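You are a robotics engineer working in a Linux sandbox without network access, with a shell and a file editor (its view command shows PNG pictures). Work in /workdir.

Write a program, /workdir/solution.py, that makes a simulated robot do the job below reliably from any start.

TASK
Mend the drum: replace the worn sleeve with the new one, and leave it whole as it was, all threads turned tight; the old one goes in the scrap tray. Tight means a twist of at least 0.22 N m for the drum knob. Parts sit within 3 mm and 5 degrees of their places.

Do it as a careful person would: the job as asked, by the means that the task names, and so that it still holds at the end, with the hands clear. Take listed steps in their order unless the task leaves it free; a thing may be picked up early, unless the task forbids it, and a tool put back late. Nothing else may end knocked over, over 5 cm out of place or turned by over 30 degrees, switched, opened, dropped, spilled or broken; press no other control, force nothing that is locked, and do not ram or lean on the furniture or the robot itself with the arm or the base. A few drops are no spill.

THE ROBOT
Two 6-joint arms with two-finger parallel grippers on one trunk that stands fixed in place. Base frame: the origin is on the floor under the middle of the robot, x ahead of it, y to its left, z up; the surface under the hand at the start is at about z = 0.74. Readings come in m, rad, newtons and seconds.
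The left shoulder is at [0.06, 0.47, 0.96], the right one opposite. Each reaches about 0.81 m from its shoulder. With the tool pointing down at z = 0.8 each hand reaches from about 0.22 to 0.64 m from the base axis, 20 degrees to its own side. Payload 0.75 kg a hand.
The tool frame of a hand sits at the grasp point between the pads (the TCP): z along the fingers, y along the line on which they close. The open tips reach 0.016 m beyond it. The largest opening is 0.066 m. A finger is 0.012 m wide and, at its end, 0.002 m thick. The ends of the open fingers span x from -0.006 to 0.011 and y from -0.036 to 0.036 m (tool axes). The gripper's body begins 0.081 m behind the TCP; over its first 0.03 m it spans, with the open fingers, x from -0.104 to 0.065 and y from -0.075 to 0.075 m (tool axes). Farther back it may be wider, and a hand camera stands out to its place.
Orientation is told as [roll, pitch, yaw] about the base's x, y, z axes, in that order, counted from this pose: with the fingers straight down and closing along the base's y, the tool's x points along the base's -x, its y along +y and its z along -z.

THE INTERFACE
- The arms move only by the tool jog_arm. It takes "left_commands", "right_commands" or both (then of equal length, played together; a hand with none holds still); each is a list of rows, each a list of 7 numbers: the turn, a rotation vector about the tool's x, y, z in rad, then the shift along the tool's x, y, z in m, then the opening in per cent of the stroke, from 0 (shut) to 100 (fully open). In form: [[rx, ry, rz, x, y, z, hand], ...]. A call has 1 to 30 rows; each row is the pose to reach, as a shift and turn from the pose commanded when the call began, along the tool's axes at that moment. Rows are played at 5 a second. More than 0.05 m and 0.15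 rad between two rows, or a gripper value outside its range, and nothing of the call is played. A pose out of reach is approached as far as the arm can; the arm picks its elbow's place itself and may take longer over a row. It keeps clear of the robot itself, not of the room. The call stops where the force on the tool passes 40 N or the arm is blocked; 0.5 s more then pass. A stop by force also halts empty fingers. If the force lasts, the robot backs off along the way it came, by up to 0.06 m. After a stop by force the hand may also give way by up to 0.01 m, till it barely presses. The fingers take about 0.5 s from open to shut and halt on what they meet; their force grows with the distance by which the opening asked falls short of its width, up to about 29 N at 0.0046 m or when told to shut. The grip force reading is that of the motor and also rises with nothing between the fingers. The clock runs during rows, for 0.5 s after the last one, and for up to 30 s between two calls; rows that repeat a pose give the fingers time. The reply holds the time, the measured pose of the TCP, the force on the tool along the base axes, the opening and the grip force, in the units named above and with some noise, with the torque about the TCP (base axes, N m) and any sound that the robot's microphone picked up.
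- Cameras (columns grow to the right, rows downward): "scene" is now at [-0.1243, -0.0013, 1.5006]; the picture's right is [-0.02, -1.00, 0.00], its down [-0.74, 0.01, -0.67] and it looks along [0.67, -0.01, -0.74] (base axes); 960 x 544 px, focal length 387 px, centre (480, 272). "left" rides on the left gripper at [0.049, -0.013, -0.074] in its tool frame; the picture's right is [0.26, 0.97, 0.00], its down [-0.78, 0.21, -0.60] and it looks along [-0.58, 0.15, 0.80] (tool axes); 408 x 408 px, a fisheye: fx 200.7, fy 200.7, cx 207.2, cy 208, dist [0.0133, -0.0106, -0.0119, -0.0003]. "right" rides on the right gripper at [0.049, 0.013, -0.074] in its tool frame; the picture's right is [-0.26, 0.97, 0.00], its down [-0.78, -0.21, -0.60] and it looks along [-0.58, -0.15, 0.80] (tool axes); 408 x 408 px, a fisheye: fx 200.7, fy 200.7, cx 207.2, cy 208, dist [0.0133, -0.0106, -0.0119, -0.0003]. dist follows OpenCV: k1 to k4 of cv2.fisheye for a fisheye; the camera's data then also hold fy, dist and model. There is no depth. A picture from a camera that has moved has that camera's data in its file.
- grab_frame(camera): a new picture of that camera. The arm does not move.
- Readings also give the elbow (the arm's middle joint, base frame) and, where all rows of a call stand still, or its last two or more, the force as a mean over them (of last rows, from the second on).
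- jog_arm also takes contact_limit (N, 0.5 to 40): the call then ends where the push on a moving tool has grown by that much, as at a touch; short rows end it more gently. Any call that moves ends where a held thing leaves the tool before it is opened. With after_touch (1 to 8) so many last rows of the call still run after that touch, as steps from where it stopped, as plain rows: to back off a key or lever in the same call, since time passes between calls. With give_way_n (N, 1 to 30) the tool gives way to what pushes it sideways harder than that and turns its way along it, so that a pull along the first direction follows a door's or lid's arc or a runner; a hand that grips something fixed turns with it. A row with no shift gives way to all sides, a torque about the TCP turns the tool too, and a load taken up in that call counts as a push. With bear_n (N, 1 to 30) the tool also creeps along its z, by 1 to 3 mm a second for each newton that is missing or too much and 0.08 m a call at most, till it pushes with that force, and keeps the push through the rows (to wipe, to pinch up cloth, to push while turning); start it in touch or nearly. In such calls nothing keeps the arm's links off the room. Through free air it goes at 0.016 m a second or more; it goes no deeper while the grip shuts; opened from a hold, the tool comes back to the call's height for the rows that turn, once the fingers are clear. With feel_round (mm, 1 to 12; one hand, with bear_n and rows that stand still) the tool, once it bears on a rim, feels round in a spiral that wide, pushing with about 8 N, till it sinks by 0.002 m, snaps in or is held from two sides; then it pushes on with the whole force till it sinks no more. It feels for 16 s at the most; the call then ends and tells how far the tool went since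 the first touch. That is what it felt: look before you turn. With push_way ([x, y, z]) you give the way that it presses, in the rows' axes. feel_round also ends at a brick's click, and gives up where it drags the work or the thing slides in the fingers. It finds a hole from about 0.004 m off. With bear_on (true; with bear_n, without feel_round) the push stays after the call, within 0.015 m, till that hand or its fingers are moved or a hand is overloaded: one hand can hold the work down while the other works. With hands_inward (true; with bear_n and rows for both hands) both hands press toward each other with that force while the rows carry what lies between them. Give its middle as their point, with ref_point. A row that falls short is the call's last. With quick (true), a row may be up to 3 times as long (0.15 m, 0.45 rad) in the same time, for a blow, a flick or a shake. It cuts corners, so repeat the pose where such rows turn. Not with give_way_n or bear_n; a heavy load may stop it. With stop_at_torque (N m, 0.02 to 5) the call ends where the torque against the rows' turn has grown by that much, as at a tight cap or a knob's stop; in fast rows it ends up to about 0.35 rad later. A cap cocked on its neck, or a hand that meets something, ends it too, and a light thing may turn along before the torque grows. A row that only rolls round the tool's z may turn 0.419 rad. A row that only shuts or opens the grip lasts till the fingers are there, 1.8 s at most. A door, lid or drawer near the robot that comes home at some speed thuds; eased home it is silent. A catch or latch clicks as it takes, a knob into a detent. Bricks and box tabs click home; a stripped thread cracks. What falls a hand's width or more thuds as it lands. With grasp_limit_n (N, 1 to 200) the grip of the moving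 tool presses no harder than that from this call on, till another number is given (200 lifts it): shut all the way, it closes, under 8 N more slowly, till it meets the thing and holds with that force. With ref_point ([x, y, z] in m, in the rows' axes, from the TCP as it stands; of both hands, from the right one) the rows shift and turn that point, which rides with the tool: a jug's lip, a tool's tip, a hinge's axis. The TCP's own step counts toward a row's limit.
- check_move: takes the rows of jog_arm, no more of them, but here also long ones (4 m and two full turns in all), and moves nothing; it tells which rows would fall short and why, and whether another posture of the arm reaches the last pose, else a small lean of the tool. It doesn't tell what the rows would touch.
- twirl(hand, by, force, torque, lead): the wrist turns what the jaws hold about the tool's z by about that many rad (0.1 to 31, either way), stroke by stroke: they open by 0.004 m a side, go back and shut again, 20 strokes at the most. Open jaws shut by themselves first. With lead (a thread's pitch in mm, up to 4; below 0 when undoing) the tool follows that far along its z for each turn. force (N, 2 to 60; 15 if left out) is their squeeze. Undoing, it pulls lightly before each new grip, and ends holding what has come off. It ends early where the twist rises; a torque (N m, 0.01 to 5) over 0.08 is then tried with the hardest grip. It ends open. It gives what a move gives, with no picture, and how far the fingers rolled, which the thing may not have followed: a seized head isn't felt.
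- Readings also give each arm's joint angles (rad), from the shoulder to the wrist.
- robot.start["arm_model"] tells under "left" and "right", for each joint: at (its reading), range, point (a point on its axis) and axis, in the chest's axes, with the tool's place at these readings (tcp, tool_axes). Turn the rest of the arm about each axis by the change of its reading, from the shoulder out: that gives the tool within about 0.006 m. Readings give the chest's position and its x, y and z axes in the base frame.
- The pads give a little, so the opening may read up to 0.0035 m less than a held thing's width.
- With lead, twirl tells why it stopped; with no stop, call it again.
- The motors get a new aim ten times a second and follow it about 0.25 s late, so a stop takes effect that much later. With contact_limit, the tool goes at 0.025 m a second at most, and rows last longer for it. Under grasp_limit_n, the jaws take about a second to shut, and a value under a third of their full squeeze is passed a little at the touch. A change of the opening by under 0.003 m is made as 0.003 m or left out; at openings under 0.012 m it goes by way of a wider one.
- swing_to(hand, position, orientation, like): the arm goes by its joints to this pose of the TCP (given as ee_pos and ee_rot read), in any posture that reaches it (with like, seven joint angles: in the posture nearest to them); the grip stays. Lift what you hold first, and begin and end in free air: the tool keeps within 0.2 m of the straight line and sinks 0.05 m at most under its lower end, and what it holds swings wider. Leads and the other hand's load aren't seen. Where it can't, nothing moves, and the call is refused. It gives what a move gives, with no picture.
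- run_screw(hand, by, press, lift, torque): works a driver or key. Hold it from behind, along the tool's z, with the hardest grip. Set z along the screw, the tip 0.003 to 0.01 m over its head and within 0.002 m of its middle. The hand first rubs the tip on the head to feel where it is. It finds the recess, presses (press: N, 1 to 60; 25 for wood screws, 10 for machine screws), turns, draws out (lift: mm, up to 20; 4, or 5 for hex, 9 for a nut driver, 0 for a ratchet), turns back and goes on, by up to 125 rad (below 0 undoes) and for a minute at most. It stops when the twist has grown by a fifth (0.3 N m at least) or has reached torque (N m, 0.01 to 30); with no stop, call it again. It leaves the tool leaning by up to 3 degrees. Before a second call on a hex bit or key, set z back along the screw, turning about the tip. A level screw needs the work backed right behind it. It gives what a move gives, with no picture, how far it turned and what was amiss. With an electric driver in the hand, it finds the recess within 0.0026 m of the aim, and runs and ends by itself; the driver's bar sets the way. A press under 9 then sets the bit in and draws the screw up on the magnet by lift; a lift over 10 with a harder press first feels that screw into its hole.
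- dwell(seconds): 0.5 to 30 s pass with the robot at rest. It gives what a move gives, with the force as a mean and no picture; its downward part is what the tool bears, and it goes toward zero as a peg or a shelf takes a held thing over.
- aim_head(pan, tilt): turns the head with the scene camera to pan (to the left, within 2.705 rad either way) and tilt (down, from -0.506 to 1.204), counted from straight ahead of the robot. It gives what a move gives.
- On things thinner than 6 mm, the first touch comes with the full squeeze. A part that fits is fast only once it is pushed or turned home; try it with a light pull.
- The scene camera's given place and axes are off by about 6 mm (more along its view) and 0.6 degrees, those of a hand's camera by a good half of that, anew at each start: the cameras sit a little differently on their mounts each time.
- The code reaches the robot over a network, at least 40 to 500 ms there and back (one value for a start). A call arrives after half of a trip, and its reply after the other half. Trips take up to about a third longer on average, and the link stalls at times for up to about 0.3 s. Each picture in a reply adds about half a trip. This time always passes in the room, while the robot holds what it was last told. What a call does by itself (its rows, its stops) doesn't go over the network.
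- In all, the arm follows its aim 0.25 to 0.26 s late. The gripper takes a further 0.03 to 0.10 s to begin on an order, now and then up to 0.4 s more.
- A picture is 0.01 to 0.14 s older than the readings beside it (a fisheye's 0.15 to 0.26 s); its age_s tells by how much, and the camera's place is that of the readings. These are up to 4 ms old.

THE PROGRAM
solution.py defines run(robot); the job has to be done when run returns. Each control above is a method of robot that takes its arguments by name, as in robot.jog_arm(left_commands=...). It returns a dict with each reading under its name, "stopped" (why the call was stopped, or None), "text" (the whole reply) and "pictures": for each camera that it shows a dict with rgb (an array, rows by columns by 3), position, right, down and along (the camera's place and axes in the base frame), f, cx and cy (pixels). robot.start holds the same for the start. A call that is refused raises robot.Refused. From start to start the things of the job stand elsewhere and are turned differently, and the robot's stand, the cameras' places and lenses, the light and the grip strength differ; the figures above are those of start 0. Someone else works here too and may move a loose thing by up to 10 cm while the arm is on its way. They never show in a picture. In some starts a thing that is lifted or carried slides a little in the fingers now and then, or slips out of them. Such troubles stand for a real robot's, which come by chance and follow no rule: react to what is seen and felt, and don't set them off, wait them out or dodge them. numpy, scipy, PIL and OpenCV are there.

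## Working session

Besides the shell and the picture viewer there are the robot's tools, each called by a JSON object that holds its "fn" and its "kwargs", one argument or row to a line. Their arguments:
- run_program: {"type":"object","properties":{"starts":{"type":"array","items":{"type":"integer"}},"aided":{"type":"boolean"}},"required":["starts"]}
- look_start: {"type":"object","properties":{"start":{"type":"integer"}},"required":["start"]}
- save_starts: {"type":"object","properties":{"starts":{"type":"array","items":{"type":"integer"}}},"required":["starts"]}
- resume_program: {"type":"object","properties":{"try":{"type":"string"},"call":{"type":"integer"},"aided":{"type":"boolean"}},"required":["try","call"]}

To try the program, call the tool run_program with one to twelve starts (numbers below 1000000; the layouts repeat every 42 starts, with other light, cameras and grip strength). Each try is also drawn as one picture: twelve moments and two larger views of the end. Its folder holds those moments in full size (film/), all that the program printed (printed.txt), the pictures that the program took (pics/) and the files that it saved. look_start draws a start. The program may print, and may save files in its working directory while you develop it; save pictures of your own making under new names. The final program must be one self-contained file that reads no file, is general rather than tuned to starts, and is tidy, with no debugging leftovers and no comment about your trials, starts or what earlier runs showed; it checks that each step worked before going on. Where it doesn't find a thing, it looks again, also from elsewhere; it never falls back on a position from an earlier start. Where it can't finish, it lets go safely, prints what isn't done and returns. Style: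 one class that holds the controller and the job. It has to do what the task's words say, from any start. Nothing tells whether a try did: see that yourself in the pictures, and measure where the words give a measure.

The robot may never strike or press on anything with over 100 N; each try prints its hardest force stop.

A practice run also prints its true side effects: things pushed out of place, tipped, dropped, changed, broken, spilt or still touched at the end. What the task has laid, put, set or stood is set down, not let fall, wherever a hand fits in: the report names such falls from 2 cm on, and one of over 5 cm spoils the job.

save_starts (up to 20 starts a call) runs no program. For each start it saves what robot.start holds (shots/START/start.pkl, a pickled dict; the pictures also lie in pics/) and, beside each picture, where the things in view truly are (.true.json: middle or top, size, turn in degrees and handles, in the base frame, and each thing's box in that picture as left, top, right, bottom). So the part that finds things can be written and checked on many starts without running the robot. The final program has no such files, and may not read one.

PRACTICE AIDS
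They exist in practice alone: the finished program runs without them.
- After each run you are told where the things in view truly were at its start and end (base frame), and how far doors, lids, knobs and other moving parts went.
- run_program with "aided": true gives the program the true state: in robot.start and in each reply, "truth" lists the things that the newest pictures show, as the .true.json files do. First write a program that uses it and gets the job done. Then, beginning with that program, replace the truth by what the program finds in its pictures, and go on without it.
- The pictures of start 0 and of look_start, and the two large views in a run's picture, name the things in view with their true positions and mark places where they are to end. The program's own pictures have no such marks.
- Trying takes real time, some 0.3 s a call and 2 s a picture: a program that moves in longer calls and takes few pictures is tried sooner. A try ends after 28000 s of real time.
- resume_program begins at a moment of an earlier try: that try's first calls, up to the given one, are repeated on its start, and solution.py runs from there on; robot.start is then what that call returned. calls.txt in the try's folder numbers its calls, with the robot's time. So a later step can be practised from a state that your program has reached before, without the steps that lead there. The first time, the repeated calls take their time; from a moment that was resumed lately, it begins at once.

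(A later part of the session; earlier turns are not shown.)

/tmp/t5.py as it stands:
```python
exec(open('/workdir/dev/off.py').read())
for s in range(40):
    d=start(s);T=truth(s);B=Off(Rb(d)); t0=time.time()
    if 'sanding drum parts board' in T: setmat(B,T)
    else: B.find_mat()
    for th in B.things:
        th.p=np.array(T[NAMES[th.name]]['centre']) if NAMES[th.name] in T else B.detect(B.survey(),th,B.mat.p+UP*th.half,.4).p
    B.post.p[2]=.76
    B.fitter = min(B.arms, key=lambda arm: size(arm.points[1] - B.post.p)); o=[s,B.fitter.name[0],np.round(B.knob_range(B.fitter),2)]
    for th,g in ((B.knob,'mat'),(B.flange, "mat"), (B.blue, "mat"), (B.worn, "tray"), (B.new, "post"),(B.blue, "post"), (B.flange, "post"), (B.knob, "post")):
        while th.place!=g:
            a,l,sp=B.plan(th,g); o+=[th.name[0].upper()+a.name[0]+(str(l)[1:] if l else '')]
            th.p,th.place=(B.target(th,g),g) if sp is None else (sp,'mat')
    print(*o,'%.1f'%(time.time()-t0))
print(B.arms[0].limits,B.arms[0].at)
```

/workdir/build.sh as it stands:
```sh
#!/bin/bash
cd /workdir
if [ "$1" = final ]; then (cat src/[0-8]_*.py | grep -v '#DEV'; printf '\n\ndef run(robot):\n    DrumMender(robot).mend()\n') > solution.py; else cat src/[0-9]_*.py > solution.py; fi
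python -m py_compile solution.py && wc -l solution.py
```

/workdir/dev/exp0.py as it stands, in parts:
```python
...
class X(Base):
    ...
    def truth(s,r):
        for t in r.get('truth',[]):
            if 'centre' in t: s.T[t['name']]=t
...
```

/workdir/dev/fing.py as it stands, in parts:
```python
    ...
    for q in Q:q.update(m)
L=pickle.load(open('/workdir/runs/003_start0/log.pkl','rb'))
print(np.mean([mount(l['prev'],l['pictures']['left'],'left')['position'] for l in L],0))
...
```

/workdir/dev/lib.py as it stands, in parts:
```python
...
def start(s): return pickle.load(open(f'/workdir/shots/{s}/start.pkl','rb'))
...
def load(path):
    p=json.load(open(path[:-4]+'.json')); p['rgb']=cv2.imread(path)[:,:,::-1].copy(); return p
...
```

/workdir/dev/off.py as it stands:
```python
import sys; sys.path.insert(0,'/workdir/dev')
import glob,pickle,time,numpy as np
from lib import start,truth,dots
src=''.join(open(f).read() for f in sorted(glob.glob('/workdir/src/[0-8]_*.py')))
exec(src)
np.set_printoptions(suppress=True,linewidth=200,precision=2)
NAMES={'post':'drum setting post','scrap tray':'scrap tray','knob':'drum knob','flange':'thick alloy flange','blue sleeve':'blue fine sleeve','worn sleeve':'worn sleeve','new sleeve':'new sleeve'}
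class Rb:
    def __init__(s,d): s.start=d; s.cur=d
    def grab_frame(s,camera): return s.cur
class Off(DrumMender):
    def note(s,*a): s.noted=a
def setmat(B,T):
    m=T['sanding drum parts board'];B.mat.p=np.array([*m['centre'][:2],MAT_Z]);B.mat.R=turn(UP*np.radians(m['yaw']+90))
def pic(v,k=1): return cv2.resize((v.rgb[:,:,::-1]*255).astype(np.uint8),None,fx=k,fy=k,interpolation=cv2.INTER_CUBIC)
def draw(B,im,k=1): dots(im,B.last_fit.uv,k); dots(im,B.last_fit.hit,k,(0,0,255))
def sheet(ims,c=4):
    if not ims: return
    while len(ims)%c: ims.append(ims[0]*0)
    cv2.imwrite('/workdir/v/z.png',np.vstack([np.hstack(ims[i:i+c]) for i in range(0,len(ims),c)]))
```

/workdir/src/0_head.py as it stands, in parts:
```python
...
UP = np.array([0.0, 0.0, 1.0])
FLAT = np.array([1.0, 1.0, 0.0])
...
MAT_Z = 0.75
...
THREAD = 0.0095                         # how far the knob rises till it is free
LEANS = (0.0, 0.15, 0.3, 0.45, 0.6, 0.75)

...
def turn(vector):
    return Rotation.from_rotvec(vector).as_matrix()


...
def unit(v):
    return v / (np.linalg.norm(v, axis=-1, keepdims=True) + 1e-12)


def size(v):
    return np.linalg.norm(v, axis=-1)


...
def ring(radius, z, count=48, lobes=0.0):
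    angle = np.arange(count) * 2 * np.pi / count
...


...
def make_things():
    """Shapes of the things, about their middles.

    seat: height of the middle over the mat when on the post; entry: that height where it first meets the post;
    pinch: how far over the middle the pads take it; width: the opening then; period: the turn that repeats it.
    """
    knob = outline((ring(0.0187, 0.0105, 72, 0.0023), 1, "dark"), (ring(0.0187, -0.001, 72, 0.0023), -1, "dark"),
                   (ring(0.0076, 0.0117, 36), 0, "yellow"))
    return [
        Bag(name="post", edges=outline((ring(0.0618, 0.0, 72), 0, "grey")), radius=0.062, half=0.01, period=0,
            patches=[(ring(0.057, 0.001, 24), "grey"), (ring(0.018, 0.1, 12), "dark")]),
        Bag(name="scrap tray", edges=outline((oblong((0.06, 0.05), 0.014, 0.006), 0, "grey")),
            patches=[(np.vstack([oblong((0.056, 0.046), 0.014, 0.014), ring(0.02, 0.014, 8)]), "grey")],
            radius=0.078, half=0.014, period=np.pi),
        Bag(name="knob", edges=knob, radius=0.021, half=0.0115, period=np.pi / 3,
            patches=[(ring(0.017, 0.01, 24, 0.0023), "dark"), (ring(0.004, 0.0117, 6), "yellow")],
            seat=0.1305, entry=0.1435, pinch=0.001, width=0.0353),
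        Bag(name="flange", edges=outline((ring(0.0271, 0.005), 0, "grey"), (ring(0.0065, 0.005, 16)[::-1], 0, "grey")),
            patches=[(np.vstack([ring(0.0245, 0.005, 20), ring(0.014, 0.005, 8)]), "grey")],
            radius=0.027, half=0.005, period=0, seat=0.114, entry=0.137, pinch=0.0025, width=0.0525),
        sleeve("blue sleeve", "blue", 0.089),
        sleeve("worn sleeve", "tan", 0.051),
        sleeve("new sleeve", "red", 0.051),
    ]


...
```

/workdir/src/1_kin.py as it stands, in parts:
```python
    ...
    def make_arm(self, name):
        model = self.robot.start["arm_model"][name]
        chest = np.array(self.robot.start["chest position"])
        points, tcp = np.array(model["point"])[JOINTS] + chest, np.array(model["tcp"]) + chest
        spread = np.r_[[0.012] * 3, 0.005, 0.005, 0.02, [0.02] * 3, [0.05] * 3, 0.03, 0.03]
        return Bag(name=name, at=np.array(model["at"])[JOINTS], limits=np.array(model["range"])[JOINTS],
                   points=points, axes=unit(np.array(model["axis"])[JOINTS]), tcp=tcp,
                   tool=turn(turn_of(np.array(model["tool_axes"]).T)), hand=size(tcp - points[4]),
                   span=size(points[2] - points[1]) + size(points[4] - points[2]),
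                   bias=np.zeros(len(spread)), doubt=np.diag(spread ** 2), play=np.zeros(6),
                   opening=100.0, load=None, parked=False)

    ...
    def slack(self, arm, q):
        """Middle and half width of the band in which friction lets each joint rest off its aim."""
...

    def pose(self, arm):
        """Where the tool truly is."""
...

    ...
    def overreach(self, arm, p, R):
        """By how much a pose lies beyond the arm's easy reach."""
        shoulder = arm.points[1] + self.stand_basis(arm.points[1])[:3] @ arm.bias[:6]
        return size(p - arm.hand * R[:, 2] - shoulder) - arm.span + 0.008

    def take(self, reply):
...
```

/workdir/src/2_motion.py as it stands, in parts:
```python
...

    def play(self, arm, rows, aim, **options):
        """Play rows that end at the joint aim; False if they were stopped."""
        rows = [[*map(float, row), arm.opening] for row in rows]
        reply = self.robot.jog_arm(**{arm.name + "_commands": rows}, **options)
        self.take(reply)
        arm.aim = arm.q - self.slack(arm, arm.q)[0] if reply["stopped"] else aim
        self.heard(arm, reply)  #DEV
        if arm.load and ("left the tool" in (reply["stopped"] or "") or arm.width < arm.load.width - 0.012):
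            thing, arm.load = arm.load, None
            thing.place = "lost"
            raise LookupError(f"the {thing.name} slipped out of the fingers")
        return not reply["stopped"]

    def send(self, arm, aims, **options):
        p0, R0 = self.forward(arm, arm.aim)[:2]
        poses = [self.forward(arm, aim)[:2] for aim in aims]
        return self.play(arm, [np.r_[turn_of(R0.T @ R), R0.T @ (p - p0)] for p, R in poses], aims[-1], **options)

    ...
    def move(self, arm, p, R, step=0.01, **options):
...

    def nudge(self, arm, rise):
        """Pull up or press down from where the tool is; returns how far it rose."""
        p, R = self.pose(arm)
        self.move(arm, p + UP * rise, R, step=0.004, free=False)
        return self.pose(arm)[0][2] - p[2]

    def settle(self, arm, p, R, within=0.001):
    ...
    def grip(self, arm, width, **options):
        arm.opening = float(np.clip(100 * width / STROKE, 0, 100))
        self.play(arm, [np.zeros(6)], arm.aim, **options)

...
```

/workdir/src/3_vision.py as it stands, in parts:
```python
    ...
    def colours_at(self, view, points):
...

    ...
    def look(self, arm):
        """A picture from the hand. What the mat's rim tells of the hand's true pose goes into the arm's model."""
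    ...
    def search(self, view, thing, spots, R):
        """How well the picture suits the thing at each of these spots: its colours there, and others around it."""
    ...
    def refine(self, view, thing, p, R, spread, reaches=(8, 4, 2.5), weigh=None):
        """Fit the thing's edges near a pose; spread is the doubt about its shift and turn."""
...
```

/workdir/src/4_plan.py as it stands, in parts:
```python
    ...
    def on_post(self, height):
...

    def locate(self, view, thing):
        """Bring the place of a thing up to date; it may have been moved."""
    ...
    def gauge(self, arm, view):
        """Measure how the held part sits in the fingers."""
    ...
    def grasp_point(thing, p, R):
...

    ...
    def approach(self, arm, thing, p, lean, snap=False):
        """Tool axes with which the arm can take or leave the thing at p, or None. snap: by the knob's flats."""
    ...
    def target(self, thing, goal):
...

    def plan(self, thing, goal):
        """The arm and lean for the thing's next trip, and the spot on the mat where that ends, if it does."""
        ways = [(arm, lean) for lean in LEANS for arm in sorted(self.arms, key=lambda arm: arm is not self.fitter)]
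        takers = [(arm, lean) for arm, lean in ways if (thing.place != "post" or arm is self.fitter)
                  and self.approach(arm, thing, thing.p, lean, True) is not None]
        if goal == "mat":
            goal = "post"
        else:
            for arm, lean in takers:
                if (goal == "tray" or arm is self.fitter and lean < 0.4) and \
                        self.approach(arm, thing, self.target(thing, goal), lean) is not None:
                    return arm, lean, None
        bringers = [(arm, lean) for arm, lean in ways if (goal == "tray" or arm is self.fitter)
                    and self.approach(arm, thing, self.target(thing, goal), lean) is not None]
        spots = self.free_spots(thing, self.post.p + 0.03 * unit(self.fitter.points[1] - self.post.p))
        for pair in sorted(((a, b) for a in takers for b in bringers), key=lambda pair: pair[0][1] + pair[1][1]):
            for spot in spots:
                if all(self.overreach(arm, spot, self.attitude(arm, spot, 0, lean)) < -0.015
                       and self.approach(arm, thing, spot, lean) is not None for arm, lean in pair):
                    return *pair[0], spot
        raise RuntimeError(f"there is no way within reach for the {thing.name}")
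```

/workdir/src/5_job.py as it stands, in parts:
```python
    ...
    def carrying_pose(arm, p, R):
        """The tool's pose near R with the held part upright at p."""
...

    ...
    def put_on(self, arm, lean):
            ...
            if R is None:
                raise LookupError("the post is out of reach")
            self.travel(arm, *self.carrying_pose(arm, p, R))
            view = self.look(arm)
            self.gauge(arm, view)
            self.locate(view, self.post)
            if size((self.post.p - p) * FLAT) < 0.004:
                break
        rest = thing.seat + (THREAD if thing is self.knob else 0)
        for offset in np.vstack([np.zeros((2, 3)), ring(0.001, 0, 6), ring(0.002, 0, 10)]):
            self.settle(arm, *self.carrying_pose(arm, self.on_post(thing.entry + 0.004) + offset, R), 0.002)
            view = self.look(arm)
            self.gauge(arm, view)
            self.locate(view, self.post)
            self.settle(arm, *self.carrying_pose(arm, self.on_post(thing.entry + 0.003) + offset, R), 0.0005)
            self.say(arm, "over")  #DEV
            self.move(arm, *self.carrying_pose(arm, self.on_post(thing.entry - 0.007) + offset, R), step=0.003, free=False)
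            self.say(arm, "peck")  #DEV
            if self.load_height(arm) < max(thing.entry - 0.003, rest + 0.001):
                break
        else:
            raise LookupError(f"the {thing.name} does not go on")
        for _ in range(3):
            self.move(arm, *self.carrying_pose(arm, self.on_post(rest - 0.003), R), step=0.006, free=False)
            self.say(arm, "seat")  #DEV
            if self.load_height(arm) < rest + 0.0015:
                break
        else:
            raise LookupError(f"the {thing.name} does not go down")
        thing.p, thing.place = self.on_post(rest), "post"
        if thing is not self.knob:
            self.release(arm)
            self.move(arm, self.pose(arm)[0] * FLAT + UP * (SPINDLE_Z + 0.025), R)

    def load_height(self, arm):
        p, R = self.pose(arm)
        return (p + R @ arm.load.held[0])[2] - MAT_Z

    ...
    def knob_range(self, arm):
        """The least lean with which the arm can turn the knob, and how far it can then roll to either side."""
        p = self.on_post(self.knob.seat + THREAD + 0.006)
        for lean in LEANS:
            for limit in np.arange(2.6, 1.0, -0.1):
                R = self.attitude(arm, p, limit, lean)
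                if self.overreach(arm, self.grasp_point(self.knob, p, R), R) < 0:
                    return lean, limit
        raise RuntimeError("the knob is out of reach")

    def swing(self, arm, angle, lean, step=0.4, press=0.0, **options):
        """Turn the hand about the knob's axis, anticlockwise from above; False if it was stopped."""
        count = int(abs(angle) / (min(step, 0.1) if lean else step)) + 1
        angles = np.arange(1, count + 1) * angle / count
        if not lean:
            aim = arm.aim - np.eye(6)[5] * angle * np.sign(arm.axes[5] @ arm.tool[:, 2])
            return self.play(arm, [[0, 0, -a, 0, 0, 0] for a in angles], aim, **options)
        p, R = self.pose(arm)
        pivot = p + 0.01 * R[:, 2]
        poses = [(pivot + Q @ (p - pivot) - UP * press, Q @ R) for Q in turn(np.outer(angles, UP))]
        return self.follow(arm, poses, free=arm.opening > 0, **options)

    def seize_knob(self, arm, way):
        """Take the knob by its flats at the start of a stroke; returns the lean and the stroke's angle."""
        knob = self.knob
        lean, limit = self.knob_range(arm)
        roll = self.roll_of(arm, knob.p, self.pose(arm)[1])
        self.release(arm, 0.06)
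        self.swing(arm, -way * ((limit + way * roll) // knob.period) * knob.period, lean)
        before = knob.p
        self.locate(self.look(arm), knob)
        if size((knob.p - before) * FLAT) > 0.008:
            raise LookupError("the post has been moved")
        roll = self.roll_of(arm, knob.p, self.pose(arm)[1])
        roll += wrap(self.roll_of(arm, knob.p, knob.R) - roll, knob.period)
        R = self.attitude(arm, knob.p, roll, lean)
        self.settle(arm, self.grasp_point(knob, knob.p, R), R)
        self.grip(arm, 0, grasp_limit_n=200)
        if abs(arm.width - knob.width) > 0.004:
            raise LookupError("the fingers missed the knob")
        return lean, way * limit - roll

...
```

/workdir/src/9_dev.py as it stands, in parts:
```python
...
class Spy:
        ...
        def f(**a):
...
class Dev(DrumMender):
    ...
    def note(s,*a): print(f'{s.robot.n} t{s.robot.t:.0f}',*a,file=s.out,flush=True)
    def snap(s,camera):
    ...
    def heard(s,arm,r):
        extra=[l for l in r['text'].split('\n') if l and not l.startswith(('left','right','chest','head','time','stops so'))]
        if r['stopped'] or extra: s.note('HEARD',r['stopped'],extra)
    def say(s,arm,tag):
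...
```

```bash
cd /workdir && python - <<'E'
def sub(p,a,b,cnt=1):
    s=open(p).read(); assert a in s,(p,a); open(p,'w').write(s.replace(a,b))
def between(p,a,b,new):
    s=open(p).read(); i=s.index(a); j=s.index(b,i) if b else len(s); open(p,'w').write(s[:i]+new+s[j:])
open('dev/ed.py','w').write('''H,K,M,V,P,J,D=['/workdir/src/'+n+'.py' for n in '0_head 1_kin 2_motion 3_vision 4_plan 5_job 9_dev'.split()]
def sub(p,a,b):
    s=open(p).read(); assert a in s,(p,a); open(p,'w').write(s.replace(a,b))
def between(p,a,b,new):
    s=open(p).read(); i=s.index(a); j=s.index(b,i) if b else len(s); open(p,'w').write(s[:i]+new+s[j:])
''')
exec(open('dev/ed.py').read())
sub(H,'ring(0.0187, 0.0105, 72','ring(0.0187, 0.0115, 72'); sub(H,'ring(0.0187, -0.001, 72','ring(0.0187, 0.0, 72'); sub(H,'0.0117','0.0127')
sub(H,'LEANS = (0.0, 0.15, 0.3, 0.45, 0.6, 0.75)','LEANS = (0.0, 0.15, 0.3, 0.45, 0.6, 0.75, 0.9)')
sub(K,'- arm.span + 0.008','- arm.span + arm.reserve'); sub(K,'opening=100.0, load=None','reserve=0.033, opening=100.0, load=None')
sub(K,"""beyond the arm's easy reach.""","""beyond easy reach. In a nearly straight arm, friction reads as a large force.""")
between(M,'    def play','        self.heard','''    def play(self, arm, rows, aims, **options):
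        """Play rows, which stand for these joint aims; False if they were stopped."""
        rows = [[*map(float, row), arm.opening] for row in rows]
        reply = self.robot.jog_arm(**{arm.name + "_commands": rows}, **options)
        self.take(reply)
        if not reply["stopped"]:
            arm.aim = aims[-1]
        elif "measured" in reply["stopped"]:
            arm.aim = arm.q
        else:
            way = np.vstack([np.linspace(a, b, 100) for a, b in zip([arm.aim, *aims], aims)])
            arm.aim = way[size(way + self.slack(arm, arm.q)[0] - arm.q).argmin()]
''')
sub(M,'for p, R in poses], aims[-1], **options)','for p, R in poses], aims, **options)'); sub(M,'[np.zeros(6)], arm.aim,','[np.zeros(6)], [arm.aim],')
between(J,'            aim = arm.aim - np.eye','        p, R = self.pose(arm)','''            aims = arm.aim - np.outer(angles, np.eye(6)[5]) * np.sign(arm.axes[5] @ arm.tool[:, 2])
            return self.play(arm, [[0, 0, -a, 0, 0, 0] for a in angles], aims, **options)
''')
between(P,'        if goal == "mat":','        spots = self.free_spots','''        last = "tray" if goal == "tray" else "post"
        bringers = [(arm, lean) for arm, lean in ways if (last == "tray" or arm is self.fitter)
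                    and self.approach(arm, thing, self.target(thing, last), lean) is not None]
        bringers = [(arm, lean) for arm, lean in bringers if lean <= max(bringers[0][1], 0.65 if last == "tray" else 0.35)]
        for arm, lean in takers:
            if goal != "mat" and any(arm is other and lean == its_lean for other, its_lean in bringers):
                return arm, lean, None
''')
between(J,'        rest = thing.seat + (THREAD','        thing.p, thing.place = self.on_post(rest)','''        rest = thing.seat + (THREAD if thing is self.knob else 0)
        height = thing.entry
        for sweep in (0.0015, 0.002, 0.003, 0.004):
            self.move(arm, *self.carrying_pose(arm, self.on_post(height + 0.004), R))
            view = self.look(arm)
            self.gauge(arm, view)
            self.locate(view, self.post)
            self.settle(arm, *self.carrying_pose(arm, self.on_post(height + 0.003), R), 0.0008)
            self.say(arm, "over")  #DEV
            height = self.work_down(arm, R, rest, sweep)
            if height < rest + 0.0025:
                break
        else:
            raise LookupError(f"the {thing.name} does not go on")
''')
sub(J,'''    def load_height''','''    def work_down(self, arm, R, rest, sweep):
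        """Lower the held part; where it catches, slide it to and fro across the post's axis. Returns its height."""
        height, offset = self.load_height(arm), np.zeros(3)
        for _ in range(12):
            if offset.any():
                goal = height - 0.004
            else:
                goal = max(height - (0.08 if rest + 0.02 < height < arm.load.entry - 0.004 else 0.01), rest - 0.004)
            self.move(arm, *self.carrying_pose(arm, self.on_post(goal) + offset, R),
                      step=0.002 if offset.any() else 0.005, free=False)
            self.say(arm, f"work {goal:.4f}")  #DEV
            last, height = height, self.load_height(arm)
            if height < rest + 0.0025:
                break
            if height > goal + 0.0025 and (height > last - 0.0015 or not offset.any()):
                p, axes = self.pose(arm)
                offset = turn(UP * 0.3) @ unit((self.post.p - p - axes @ arm.load.held[0]) * FLAT) * sweep
            else:
                offset = np.zeros(3)
        return height

    def load_height''')
sub(J,"self.knob.seat + THREAD + 0.006)","self.knob.seat + THREAD)")
sub(J,"self.grasp_point(self.knob, p, R), R) < 0:","self.grasp_point(self.knob, p, R), R) < (0.0 if lean else 0.008):")
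sub(J,"self.settle(arm, self.grasp_point(knob, knob.p, R), R)","self.settle(arm, self.grasp_point(knob, knob.p, R), R, 0.0013)")
sub(D,"if r['stopped'] or extra: s.note('HEARD',r['stopped'],extra)","if extra: s.note('HEARD',extra,r[arm.name+'_wrist_force'])")
E
sed -i 's/while th.place!=g:/while th.place!=g and len(o)<20:/' /tmp/t5.py; timeout 200 python /tmp/t5.py; ./build.sh
```

```text
0 l [0.  2.6] Kl Fl Bl Wl.15 Wr Nl Bl Fl Kl 0.1
1 l [0.  2.6] Kl Fl Bl Wl.3 Nl Bl Fl Kl 0.1
2 l [0.  2.6] Kl Fl Bl Wl Wr Nl Bl Fl Kl 0.1
3 r [0.  2.6] Kr Fr Br Wr Nl Nr.3 Br Fr Kr 0.2
4 l [0.  2.6] Kl Fl Bl Wl.45 Nl Bl Fl Kl 0.1
5 l [0.  2.6] Kl Fl Bl Wl.3 Nl Bl Fl Kl 0.1
6 l [0.  2.6] Kl Fl Bl Wl.6 Nl Bl Fl Kl 0.1
7 l [0.  2.6] Kl Fl Bl Wl.3 Nl Bl Fl Kl 0.4
8 l [0.  2.6] Kl Fl Bl Wl.15 Nl Bl Fl Kl 0.1
9 l [0.  2.6] Kl Fl Bl Wl.15 Wr Nl Bl Fl Kl 0.1
10 l [0.45 1.1 ] Kl.3 Fl.3 Bl.3 Wl.3 Wr Nl.3 Bl.3 Fl.3 Kl.3 0.1
11 l [0.  2.6] Kl Fl Bl Wl.6 Nl Bl Fl Kl 0.1
12 l [0.  2.6] Kl Fl Bl Wl.6 Nl Bl Fl Kl 0.1
13 l [0.  2.6] Kl Fl Bl Wl.45 Nl Bl Fl Kl 0.3
14 l [0.  2.6] Kl Fl Bl Wl.3 Nl Bl Fl Kl 0.1
15 l [0.  2.6] Kl Fl Bl Wl.3 Wr Nl.45 Nl Bl Fl Kl 0.2
16 l [0.  2.6] Kl Fl Bl Wl Wr Nl.45 Nl Bl Fl Kl 0.1
17 l [0.  2.6] Kl Fl Bl Wl.6 Nl Bl Fl Kl 0.1
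18 l [0.  2.6] Kl Fl Bl Wl.3 Wr Nl Bl Fl Kl 0.2
19 l [0.  2.6] Kl Fl Bl Wl.45 Nl Bl Fl Kl 0.1
20 l [0.45 1.1 ] Kl.3 Fl.3 Bl.3 Wl.45 Wr Nl.3 Bl.3 Fl.3 Kl.3 0.2
21 l [0.  2.6] Kl Fl Bl Wl.3 Wr.15 Nl Bl Fl Kl 0.1
22 l [0.  2.6] Kl Fl Bl Wl.45 Wr Nl Bl Fl Kl 0.2
23 l [0.  2.6] Kl Fl Bl Wl.3 Wr Nl Bl Fl Kl 0.1
24 l [0.3 1.2] Kl.15 Fl.15 Bl.15 Wl.45 Wr Nl.15 Bl.15 Fl.15 Kl.15 0.2
25 l [0.  2.6] Kl Fl Bl Wl.6 Nl Bl Fl Kl 0.1
1016 solution.pyTraceback (most recent call last):
  File "/tmp/t5.py", line 12, in <module>
    a,l,sp=B.plan(th,g); o+=[th.name[0].upper()+a.name[0]+(str(l)[1:] if l else '')]
           ~~~~~~^^^^^^
  File "<string>", line 695, in plan
RuntimeError: there is no way within reach for the worn sleeve
```

{"fn": "run_program", "kwargs": {
  "starts": [6,10,15],
  "aided": true
}}

```text
start 6: the program ran to its end; ended at 597 s after 350 calls; force stops 0; side effects: none; picture: runs/013_start6/film.png
truly, at the start (base frame, m): drum setting post middle [0.361, 0.127, 0.816], turned -130.0 degrees; wide steel flange middle [0.361, 0.127, 0.779], turned -130.0 degrees; new sleeve middle [0.292, 0.348, 0.769], turned -94.0 degrees; blue fine sleeve middle [0.361, 0.127, 0.839], turned -130.0 degrees; thick alloy flange middle [0.361, 0.127, 0.864], turned -130.0 degrees; drum knob middle [0.361, 0.127, 0.88], turned -130.0 degrees; worn sleeve middle [0.361, 0.127, 0.801], turned -130.0 degrees; scrap tray top [0.436, -0.074, 0.754], turned -89.0 degrees; scrap tray middle [0.436, -0.074, 0.764], turned -89.0 degrees; sanding drum parts board middle [0.371, 0.174, 0.745], turned -89.0 degrees; sanding drum leaflet middle [0.712, -0.048, 0.873], turned -79.0 degrees
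truly, at the end (base frame, m): drum setting post middle [0.365, 0.125, 0.816], turned -134.0 degrees; wide steel flange middle [0.365, 0.125, 0.779], turned -131.0 degrees; new sleeve middle [0.364, 0.125, 0.801], turned -110.0 degrees; blue fine sleeve middle [0.365, 0.125, 0.839], turned -110.0 degrees; thick alloy flange middle [0.364, 0.125, 0.863], turned -116.0 degrees; drum knob middle [0.365, 0.125, 0.88], turned -156.0 degrees; worn sleeve middle [0.436, -0.072, 0.773], turned -135.0 degrees; scrap tray top [0.437, -0.074, 0.754], turned -89.0 degrees; sanding drum parts board middle [0.372, 0.173, 0.745], turned -89.0 degrees

start 10: the program ran to its end; ended at 379 s after 220 calls; force stops 0; side effects: none; picture: runs/013_start10/film.png
truly, at the start (base frame, m): drum setting post middle [0.499, 0.081, 0.816], turned -67.0 degrees; wide steel flange middle [0.499, 0.081, 0.779], turned -67.0 degrees; new sleeve middle [0.458, 0.265, 0.769], turned -44.0 degrees; blue fine sleeve middle [0.499, 0.081, 0.839], turned -67.0 degrees; thick alloy flange middle [0.499, 0.081, 0.864], turned -67.0 degrees; drum knob middle [0.499, 0.081, 0.88], turned -67.0 degrees; worn sleeve middle [0.499, 0.081, 0.801], turned -67.0 degrees; scrap tray top [0.466, -0.14, 0.754], turned -92.0 degrees; scrap tray middle [0.466, -0.14, 0.764], turned -92.0 degrees; sanding drum parts board middle [0.413, 0.111, 0.745], turned -92.0 degrees; sanding drum leaflet middle [0.729, 0.024, 0.873], turned -92.0 degrees
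truly, at the end (base frame, m): drum setting post middle [0.5, 0.08, 0.816], turned -66.0 degrees; wide steel flange middle [0.501, 0.08, 0.779], turned -66.0 degrees; rubber drum core middle [0.5, 0.08, 0.82], turned -66.0 degrees; new sleeve middle [0.459, 0.265, 0.769], turned -44.0 degrees; blue fine sleeve middle [0.5, 0.08, 0.839], turned -66.0 degrees; thick alloy flange middle [0.535, 0.209, 0.755], turned -53.0 degrees; drum knob middle [0.376, 0.135, 0.761], turned 74.0 degrees; worn sleeve middle [0.501, 0.08, 0.801], turned -66.0 degrees; scrap tray top [0.466, -0.14, 0.754], turned -92.0 degrees; sanding drum parts board middle [0.413, 0.111, 0.745], turned -92.0 degrees; sanding drum leaflet middle [0.729, 0.024, 0.873], turned -92.0 degrees; blue work t-shirt middle [0.712, 0.43, 0.784], its own corners (two of the hem, then the upper outer ends) [[0.618, 0.422, 0.743], [0.722, 0.448, 0.742], [0.631, 0.301, 0.752], [0.643, 0.489, 0.741]], the middle of its top edge [0.822, 0.398, 0.745], 12% lying open; scrap tray middle [0.466, -0.14, 0.764], turned -92.0 degrees
~~~~~~~~~~~^^^^^^^^^^^^^^^^^
  File "solution.py", line 781, in set_down
    self.locate(self.look(arm), thing)
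    ~~~~~~~~~~~^^^^^^^^^^^^^^^^^^^^^^^
  File "solution.py", line 600, in locate
    raise LookupError(f"the {thing.name} is not where it was")
LookupError: the flange is not where it was

start 15: the program ran to its end; ended at 242 s after 161 calls; force stops 0; side effects: none; picture: runs/013_start15/film.png
truly, at the start (base frame, m): drum setting post middle [0.413, 0.06, 0.816], turned -70.0 degrees; wide steel flange middle [0.413, 0.06, 0.779], turned -70.0 degrees; new sleeve middle [0.576, 0.078, 0.769], turned -40.0 degrees; blue fine sleeve middle [0.413, 0.06, 0.839], turned -70.0 degrees; thick alloy flange middle [0.413, 0.06, 0.864], turned -70.0 degrees; drum knob middle [0.413, 0.06, 0.88], turned -70.0 degrees; worn sleeve middle [0.413, 0.06, 0.801], turned -70.0 degrees; scrap tray top [0.532, -0.176, 0.754], turned -90.0 degrees; scrap tray middle [0.532, -0.176, 0.764], turned -90.0 degrees; sanding drum parts board middle [0.471, 0.073, 0.745], turned -90.0 degrees
truly, at the end (base frame, m): drum setting post middle [0.413, 0.059, 0.816], turned -70.0 degrees; wide steel flange middle [0.413, 0.059, 0.779], turned -70.0 degrees; rubber drum core middle [0.413, 0.059, 0.82], turned -70.0 degrees; new sleeve middle [0.576, 0.078, 0.769], turned -40.0 degrees; blue fine sleeve middle [0.446, 0.255, 0.769], turned -50.0 degrees; thick alloy flange middle [0.489, 0.175, 0.755], turned -54.0 degrees; drum knob middle [0.388, 0.196, 0.761], turned 114.0 degrees; worn sleeve middle [0.348, -0.063, 0.769], turned -64.0 degrees; scrap tray top [0.532, -0.176, 0.754], turned -90.0 degrees; sanding drum parts board middle [0.471, 0.073, 0.745], turned -90.0 degrees; scrap tray middle [0.532, -0.176, 0.764], turned -90.0 degrees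; sanding drum leaflet middle [0.79, -0.121, 0.873], turned -81.0 degrees
se_in(arm, thing, lean)
  File "solution.py", line 710, in close_in
    self.locate(self.look(arm), thing)
    ~~~~~~~~~~~^^^^^^^^^^^^^^^^^^^^^^^
  File "solution.py", line 600, in locate
    raise LookupError(f"the {thing.name} is not where it was")
LookupError: the worn sleeve is not where it was
```

```bash
cd /workdir; python - <<'E'
exec(open('/workdir/dev/off.py').read())
for s in (26,22,24): T=truth(s); print([(k[-6:],T[k]['centre'][:2]) for k in ('drum setting post','scrap tray','sanding drum parts board','new sleeve')])
E
for s in 6 10 15; do echo == $s; grep -vE "pic|PLAN|gripped|down|mount" runs/013_start$s/notes.txt | cut -c1-200 | tail -52; done
```

```text
[('g post', [0.382, 0.078]), ('p tray', [0.369, -0.149]), (' board', [0.323, 0.104]), ('sleeve', [0.251, 0.177])]
[('g post', [0.381, 0.131]), ('p tray', [0.506, -0.144]), (' board', [0.435, 0.104]), ('sleeve', [0.55, 0.266])]
[('g post', [0.478, 0.08]), ('p tray', [0.523, -0.142]), (' board', [0.468, 0.109]), ('sleeve', [0.573, 0.242])]
== 6
25 t47 crack [335.5 127.3 890.8] [ 1.1 -1. ] roll -2.135 w 0.0353 Fz 21.1 Tz -0.08
103 t178 pull 6.81 3.9 [337.3 125.3 905.6] [0.  0.3] roll 2.586 w 0.0353 Fz -10.9 Tz 0.04
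186 t311 over [339.6 125.7 892.5] [0.3 0.2] roll 0.002 w 0.0494 Fz -1.6 Tz 0.02 load-post [  0.5   0.2 880.6]
187 t313 work 0.1206 [339.4 126.3 887. ] [ 0.9 -0.2] roll -0.001 w 0.0498 Fz 13.8 Tz 0.08 load-post [  0.5   0.7 875.1]
188 t314 work 0.1211 [338.8 125.1 882.7] [0.8 0.7] roll 0.001 w 0.0494 Fz -0.3 Tz -0.02 load-post [ -0.2  -0.3 870.7]
189 t318 work 0.0470 [339.1 126.  811.3] [ 1.  -0.1] roll 0.003 w 0.0502 Fz 8.0 Tz 0.07 load-post [  0.1   0.4 799.3]
209 t347 over [338.6 126.4 891.9] [0.2 0.6] roll -0.005 w 0.0494 Fz -1.4 Tz -0.02 load-post [  0.1  -0.3 881.5]
210 t349 work 0.1215 [337.9 126.2 882.2] [0.4 0.7] roll 0.003 w 0.0494 Fz 6.2 Tz -0.06 load-post [ -0.5  -0.5 871.7]
211 t352 work 0.0850 [339.  125.7 848.9] [0.5 0.2] roll 0.004 w 0.0498 Fz 10.8 Tz -0.04 load-post [  0.6  -1.1 838.4]
228 t376 over [339.7 124.9 902.6] [-0.7  0.3] roll -0.000 w 0.0517 Fz 4.5 Tz 0.02 load-post [ -0.5   0.3 889.8]
229 t378 work 0.1298 [340.6 123.4 892.2] [-0.8  0.2] roll 0.006 w 0.0517 Fz 6.4 Tz -0.09 load-post [  0.2  -1.2 879.4]
230 t379 work 0.1194 [341.  124.7 882. ] [-0.5  0.5] roll 0.003 w 0.0517 Fz 6.0 Tz 0.02 load-post [  0.8   0.2 869.2]
231 t381 work 0.1100 [341.4 123.4 876.1] [-0.2  0.1] roll 0.003 w 0.0498 Fz 9.1 Tz -0.04 load-post [  1.2  -1.2 863.3]
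251 t417 over [338.2 128.1 910.1] [1.2 0.7] roll -0.006 w 0.0353 Fz -1.0 Tz 0.02 load-post [  0.4   0.4 896.5]
252 t419 work 0.1365 [338.1 127.4 902.7] [1.3 0.4] roll -0.002 w 0.0353 Fz 10.4 Tz 0.05 load-post [  0.3  -0.4 889.1]
261 t433 screw -0.75 z 889.3 [337.2 127.9 898.2] [-0.2 -0.1] roll -2.590 w 0.0353 Fz 6.1 Tz 0.07
269 t447 screw -1.41 z 888.0 [338.5 127.3 896.5] [ 0.3 -0.1] roll -2.589 w 0.0353 Fz 8.8 Tz 0.11
279 t463 screw -2.08 z 887.1 [338.7 127.3 895.7] [ 0.6 -0.3] roll -2.591 w 0.0353 Fz 15.3 Tz 0.09
290 t481 screw -2.74 z 886.3 [336.3 128.  896.7] [-0.1  0.2] roll -2.580 w 0.0353 Fz 18.3 Tz 0.11
297 t493 screw -3.40 z 885.2 [339.  127.1 896.3] [ 0.3 -0.1] roll -2.583 w 0.0353 Fz 14.7 Tz 0.07
304 t509 screw -4.07 z 884.0 [338.3 126.8 897.2] [ 0.4 -0.9] roll -2.582 w 0.0353 Fz 15.2 Tz 0.15
312 t526 screw -4.74 z 883.0 [338.2 126.6 892.6] [ 0.7 -0.4] roll -2.588 w 0.0353 Fz 15.2 Tz 0.12
321 t543 screw -5.40 z 882.0 [338.2 126.5 890.3] [ 0.  -0.2] roll -2.586 w 0.0353 Fz 16.7 Tz 0.12
329 t562 screw -6.07 z 881.1 [338.7 126.5 889.6] [-0.2 -0.4] roll -2.580 w 0.0353 Fz 20.6 Tz 0.21
336 t576 screw -6.45 z 880.1 [339.5 124.8 888.7] [ 0.4 -0.5] roll -0.790 w 0.0353 Fz -0.2 Tz -0.15
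337 t576 TRUTH knob [0.363, 0.125, 0.88] -154.0 0; post [0.363, 0.125, 0.816] -131.0 0;
339 t579 tighten [340.  124.6 888.3] [ 0.7 -0.7] roll -0.776 w 0.0353 Fz 14.0 Tz 0.31
340 t580 tighten [340.  124.5 888.3] [ 0.6 -0.7] roll -0.778 w 0.0353 Fz 10.2 Tz 0.53
341 t581 tighten [340.  124.4 888.3] [ 0.6 -1. ] roll -0.786 w 0.0353 Fz 8.9 Tz 0.71
342 t582 tighten [340.  124.3 888.1] [ 0.6 -1.1] roll -0.795 w 0.0353 Fz 13.6 Tz 0.78
343 t583 tighten [340.1 124.2 888.1] [ 0.8 -1. ] roll -0.807 w 0.0353 Fz 8.4 Tz 0.99
344 t584 tighten [340.2 124.3 888.1] [ 0.8 -1.2] roll -0.823 w 0.0357 Fz 3.7 Tz 0.98
345 t586 tighten [340.4 124.2 888.1] [ 0.7 -1.2] roll -0.844 w 0.0357 Fz 7.0 Tz 1.0
346 t587 tighten [340.7 124.  887.9] [ 0.8 -1.2] roll -0.865 w 0.0357 Fz 10.1 Tz 1.03
347 t587 TRUTH knob [0.365, 0.125, 0.879] -156.0 0; post [0.365, 0.125, 0.816] -133.0 0;
== 10
25 t37 crack [492.7  83.5 893.3] [ 16.6 -20.3] roll -0.151 w 0.0353 Fz 3.0 Tz -0.02
191 t347 pull 6.59 5.2 [492.2  77.4 908.2] [23.2  8.7] roll 1.107 w 0.0353 Fz -7.0 Tz -0.08
220 t379 Traceback (most recent call last):
  File "solution.py", line 1014, in run
    try: s.mend()
         ~~~~~~^^
  File "solution.py", line 970, in mend
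    self.bring(thing, goal)
    ~~~~~~~~~~^^^^^^^^^^^^^
  File "solution.py", line 849, in bring
    ~~~~~~~~~~~~~^^^^^^^^^^^^^^^^^
    self.locate(self.look(arm), thing)
    ~~~~~~~~~~~^^^^^^^^^^^^^^^^^^^^^^^
  File "solution.py", line 600, in locate
    raise LookupError(f"the {thing.name} is not where it was")
LookupError: the flange is not where it was

== 15
23 t38 crack [409.7  53.9 887.4] [ 0.7 -0.4] roll -2.139 w 0.0353 Fz 16.4 Tz -0.08
93 t143 pull 6.82 6.1 [411.4  51.7 906.5] [-0.3  0. ] roll 2.584 w 0.0353 Fz -9.5 Tz 0.0
161 t242 Traceback (most recent call last):
  File "solution.py", line 1014, in run
    try: s.mend()
         ~~~~~~^^
  File "solution.py", line 970, in mend
    self.bring(thing, goal)
    ~~~~~~~~~~^^^^^^^^^^^^^
  File "solution.py", line 845, in bring
    ~~~~~~~~~^^^^^^^^^^^^^^^^^^
    R = self.close_in(arm, thing, lean)
  File "solution.py", line 710, in close_in
    self.locate(self.look(arm), thing)
    ~~~~~~~~~~~^^^^^^^^^^^^^^^^^^^^^^^
  File "solution.py", line 600, in locate
    raise LookupError(f"the {thing.name} is not where it was")
LookupError: the worn sleeve is not where it was
```

```bash
cd /workdir && cat > dev/mont.py <<'E'
import sys,cv2,numpy as np,pickle
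# mont.py cols scale run:idx,idx ...
cols=int(sys.argv[1]);k=float(sys.argv[2]);ims=[]
for a in sys.argv[3:]:
    d,idx=a.split(':'); L=pickle.load(open('/workdir/runs/'+d+'/log.pkl','rb'))['log']
    for n in idx.split(','):
        im=L[int(n)]['pic']['rgb'][:,:,::-1]
        if im.shape[0]>408: im=im[100:508,276:684]
        im=cv2.resize(im,None,fx=k,fy=k,interpolation=cv2.INTER_CUBIC); cv2.putText(im,d[9:]+':'+str(int(n)%len(L)),(5,25),0,0.7,(0,255,255),2); ims.append(im)
while len(ims)%cols: ims.append(ims[0]*0)
cv2.imwrite('/workdir/v/z.png',np.vstack([np.hstack(ims[i:i+cols]) for i in range(0,len(ims),cols)]))
E
cat >> dev/off.py <<'E'
class Run:
    def __init__(s,name):
        d=pickle.load(open(f'/workdir/runs/{name}/log.pkl','rb')); s.L=d['log']; s.r=Rb(start(0)); s.B=Off(s.r); s.B.mat.p,s.B.mat.R=d['mat']; s.M=s.L[0]['T'].get('sanding drum parts board')
    def view(s,i):
        e=s.L[i]; s.r.cur={'pictures':{'c':e['pic']}}; v=s.B.snap('c'); v.p,v.R,v.mat_colour=e['p'],e['R'],e['mat_colour']; return v
    def true(s,i,th):
        t=s.L[i]['T'][NAMES[th.name]]; Q=s.B.mat.R@turn(-UP*np.radians(s.M['yaw']+90))
        return s.B.mat.p+Q@(np.array(t['centre'])-np.r_[s.M['centre'][:2],MAT_Z]),Q@turn(UP*np.radians(t['yaw'] or 0))
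E
python dev/mont.py 4 1 013_start10:10,11,-4,-2,-1 013_start15:-3,-2,-1; grep pic runs/013_start10/notes.txt | tail -7; grep pic runs/013_start15/notes.txt | tail -4
```

```text
199 t357   pic30 m0.15 knob [373.4 134.9 761.5] q0.74 true [0.376, 0.135, 0.761] 74.0 0
202 t361   pic31 m0.36 post [499.1  81.3 760. ] q0.74 true [0.5, 0.08, 0.816] -66.0 0
204 t362   pic32 m0.23 post [500.2  80.4 760. ] q0.67 true [0.5, 0.08, 0.816] -66.0 0
207 t364   pic33 m0.17 post [498.1  80.8 760. ] q0.74 true [0.5, 0.08, 0.816] -66.0 0
214 t371   pic34 m0.21 flange [496.3  80.3 902.4] q0.77 true [0.5, 0.079, 0.901] -66.0 0 held [ 4.3 -0.  13.6] [-16.5  -0.9]
216 t375   pic35 m0.24 flange [533.  211.2 774.4] q0.92 true [0.534, 0.209, 0.771] -53.0 1 held [ 4.3  0.1 13.5] [-16.6  -0.4]
220 t379   pic36 m0.27 flange [532.3 210.  755. ] q0.34 true [0.535, 0.209, 0.755] -53.0 0
157 t229   pic38 m0.23 worn sleeve [348.1 -71.4 769. ] q0.55 true [0.348, -0.063, 0.769] -64.0 0
161 t242   pic39 m0.43 worn sleeve [354.9 -71.3 769. ] q0.25 true [0.348, -0.063, 0.769] -64.0 0
    self.pick(arm, thing, lean)
  File "solution.py", line 728, in pick
```

View /workdir/v/z.png

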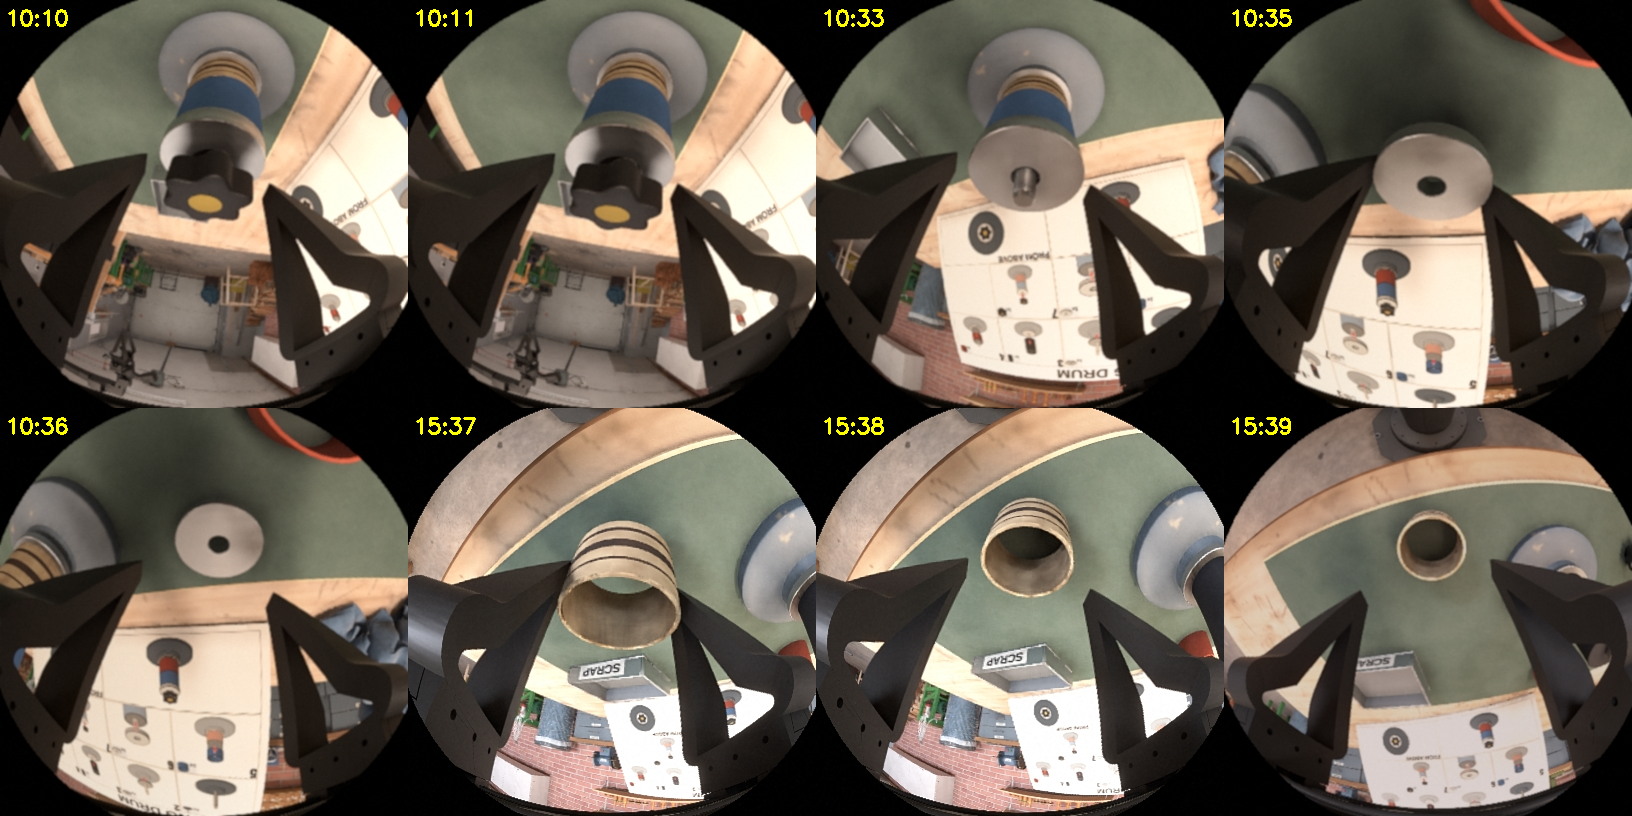

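```bash
cd /workdir && cat > /tmp/t6.py <<'E'
exec(open('/workdir/dev/off.py').read())
r=Run('013_start10'); B=r.B; v=r.view(36)
for sz in (0,.003): f=B.refine(v,B.flange,np.array([.5323,.21,.755]),np.eye(3),[.004,.004,sz,0,0,0]); print(f.p*1e3,f.quality)
print(r.true(36,B.flange)[0]*1e3)
import re
for run in ('013_start10','013_start15','013_start6','009_start1','009_start0'):
    r=Run(run); B=r.B; C={}
    for l in open(f'runs/{run}/notes.txt'):
        m=re.search(r'pic(\d+) m\S+ (.*?) \[(.*?)\]',l)
        if not m or int(m[1])<4: continue
        th=[t for t in B.things if t.name==m[2]][0]; p=np.array(m[3].split(),float)/1e3; v=r.view(int(m[1]))
        for pts,t in th.patches[:1 if th is B.post else 2]: C.setdefault((th.name,t),[]).append(B.colours_at(v,p+pts*[.8 if th is B.knob else 1]*1+[0,0,.002*(th is B.knob)]))
    print(run)
    for k,c in sorted(C.items()): c=np.vstack(c)*100; print('  ',k,*[np.percentile(c[:,j],[20,50,80]).round().astype(int) for j in range(3)])
E
python /tmp/t6.py
```

```text
[532.32 210.   755.  ] 0.375
[530.39 210.69 758.49] 1.0
[533.03 212.19 755.  ]
013_start10
   ('flange', 'grey') [13 14 16] [6 8 9] [13 40 57]
   ('knob', 'dark') [14 15 19] [ 5 10 12] [-88 -69 -62]
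   ('knob', 'yellow') [27 28 31] [-55 -48 -48] [11 18 21]
   ('post', 'grey') [6 8 9] [11 14 15] [-20   0  17]
013_start15
   ('blue sleeve', 'blue') [-27 -24 -19] [41 48 51] [-118  -61  -17]
   ('flange', 'grey') [12 13 14] [ 8  9 10] [-3 17 37]
   ('knob', 'dark') [11 12 14] [ 9 12 14] [-75 -70 -60]
   ('knob', 'yellow') [29 30 33] [-66 -60 -58] [-6 -4  4]
   ('post', 'grey') [ 4  8 12] [ 9 12 17] [-9 14 20]
   ('worn sleeve', 'tan') [16 19 24] [-13  -6  -2] [-62 -19   8]
013_start6
   ('blue sleeve', 'blue') [-21 -18 -14] [37 43 47] [-115  -70  -19]
   ('flange', 'grey') [12 13 15] [ 9  9 11] [ 1 23 50]
   ('knob', 'dark') [13 14 16] [ 9 11 13] [-120  -88  -73]
   ('knob', 'yellow') [33 35 42] [-70 -63 -58] [-83 -16   2]
   ('new sleeve', 'red') [71 78 83] [-13  -9  -5] [-168 -129  -74]
   ('post', 'grey') [ 6  7 12] [12 14 16] [-25   9  23]
   ('scrap tray', 'grey') [ 1 11 12] [-1  9 12] [-23   5  34]
   ('worn sleeve', 'tan') [23 26 28] [-13 -10  -6] [-62 -28  -7]
009_start1
   ('blue sleeve', 'blue') [-18 -16 -12] [35 38 41] [-133  -96  -29]
   ('flange', 'grey') [ 2 12 14] [ 8 10 20] [-5 28 43]
   ('knob', 'dark') [12 13 14] [ 9 11 12] [-98 -76 -68]
   ('knob', 'yellow') [28 29 33] [-64 -58 -56] [-12   8  18]
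   ('new sleeve', 'red') [70 80 86] [-20 -15 -11] [-196 -141  -80]
   ('post', 'grey') [ 6  7 12] [10 14 15] [-37   8  19]
   ('scrap tray', 'grey') [ 1  9 11] [-3  2 12] [-28  -2  48]
   ('worn sleeve', 'tan') [25 29 32] [-22 -16 -11] [-94 -72 -10]
009_start0
   ('blue sleeve', 'blue') [-19 -16 -13] [36 39 41] [-110  -66  -22]
   ('flange', 'grey') [12 14 15] [ 9 10 11] [ 3 23 43]
   ('knob', 'dark') [14 15 17] [ 8 10 12] [-85 -77 -70]
   ('knob', 'yellow') [34 35 36] [-63 -61 -60] [-12  -8   0]
   ('new sleeve', 'red') [76 81 86] [-18 -14 -11] [-150 -104  -62]
   ('post', 'grey') [ 7  8 13] [11 13 15] [-6 15 20]
   ('scrap tray', 'grey') [ 1 11 12] [ 0  6 10] [-18  -8  33]
   ('worn sleeve', 'tan') [24 27 29] [-18 -15 -11] [-67 -27  12]
```

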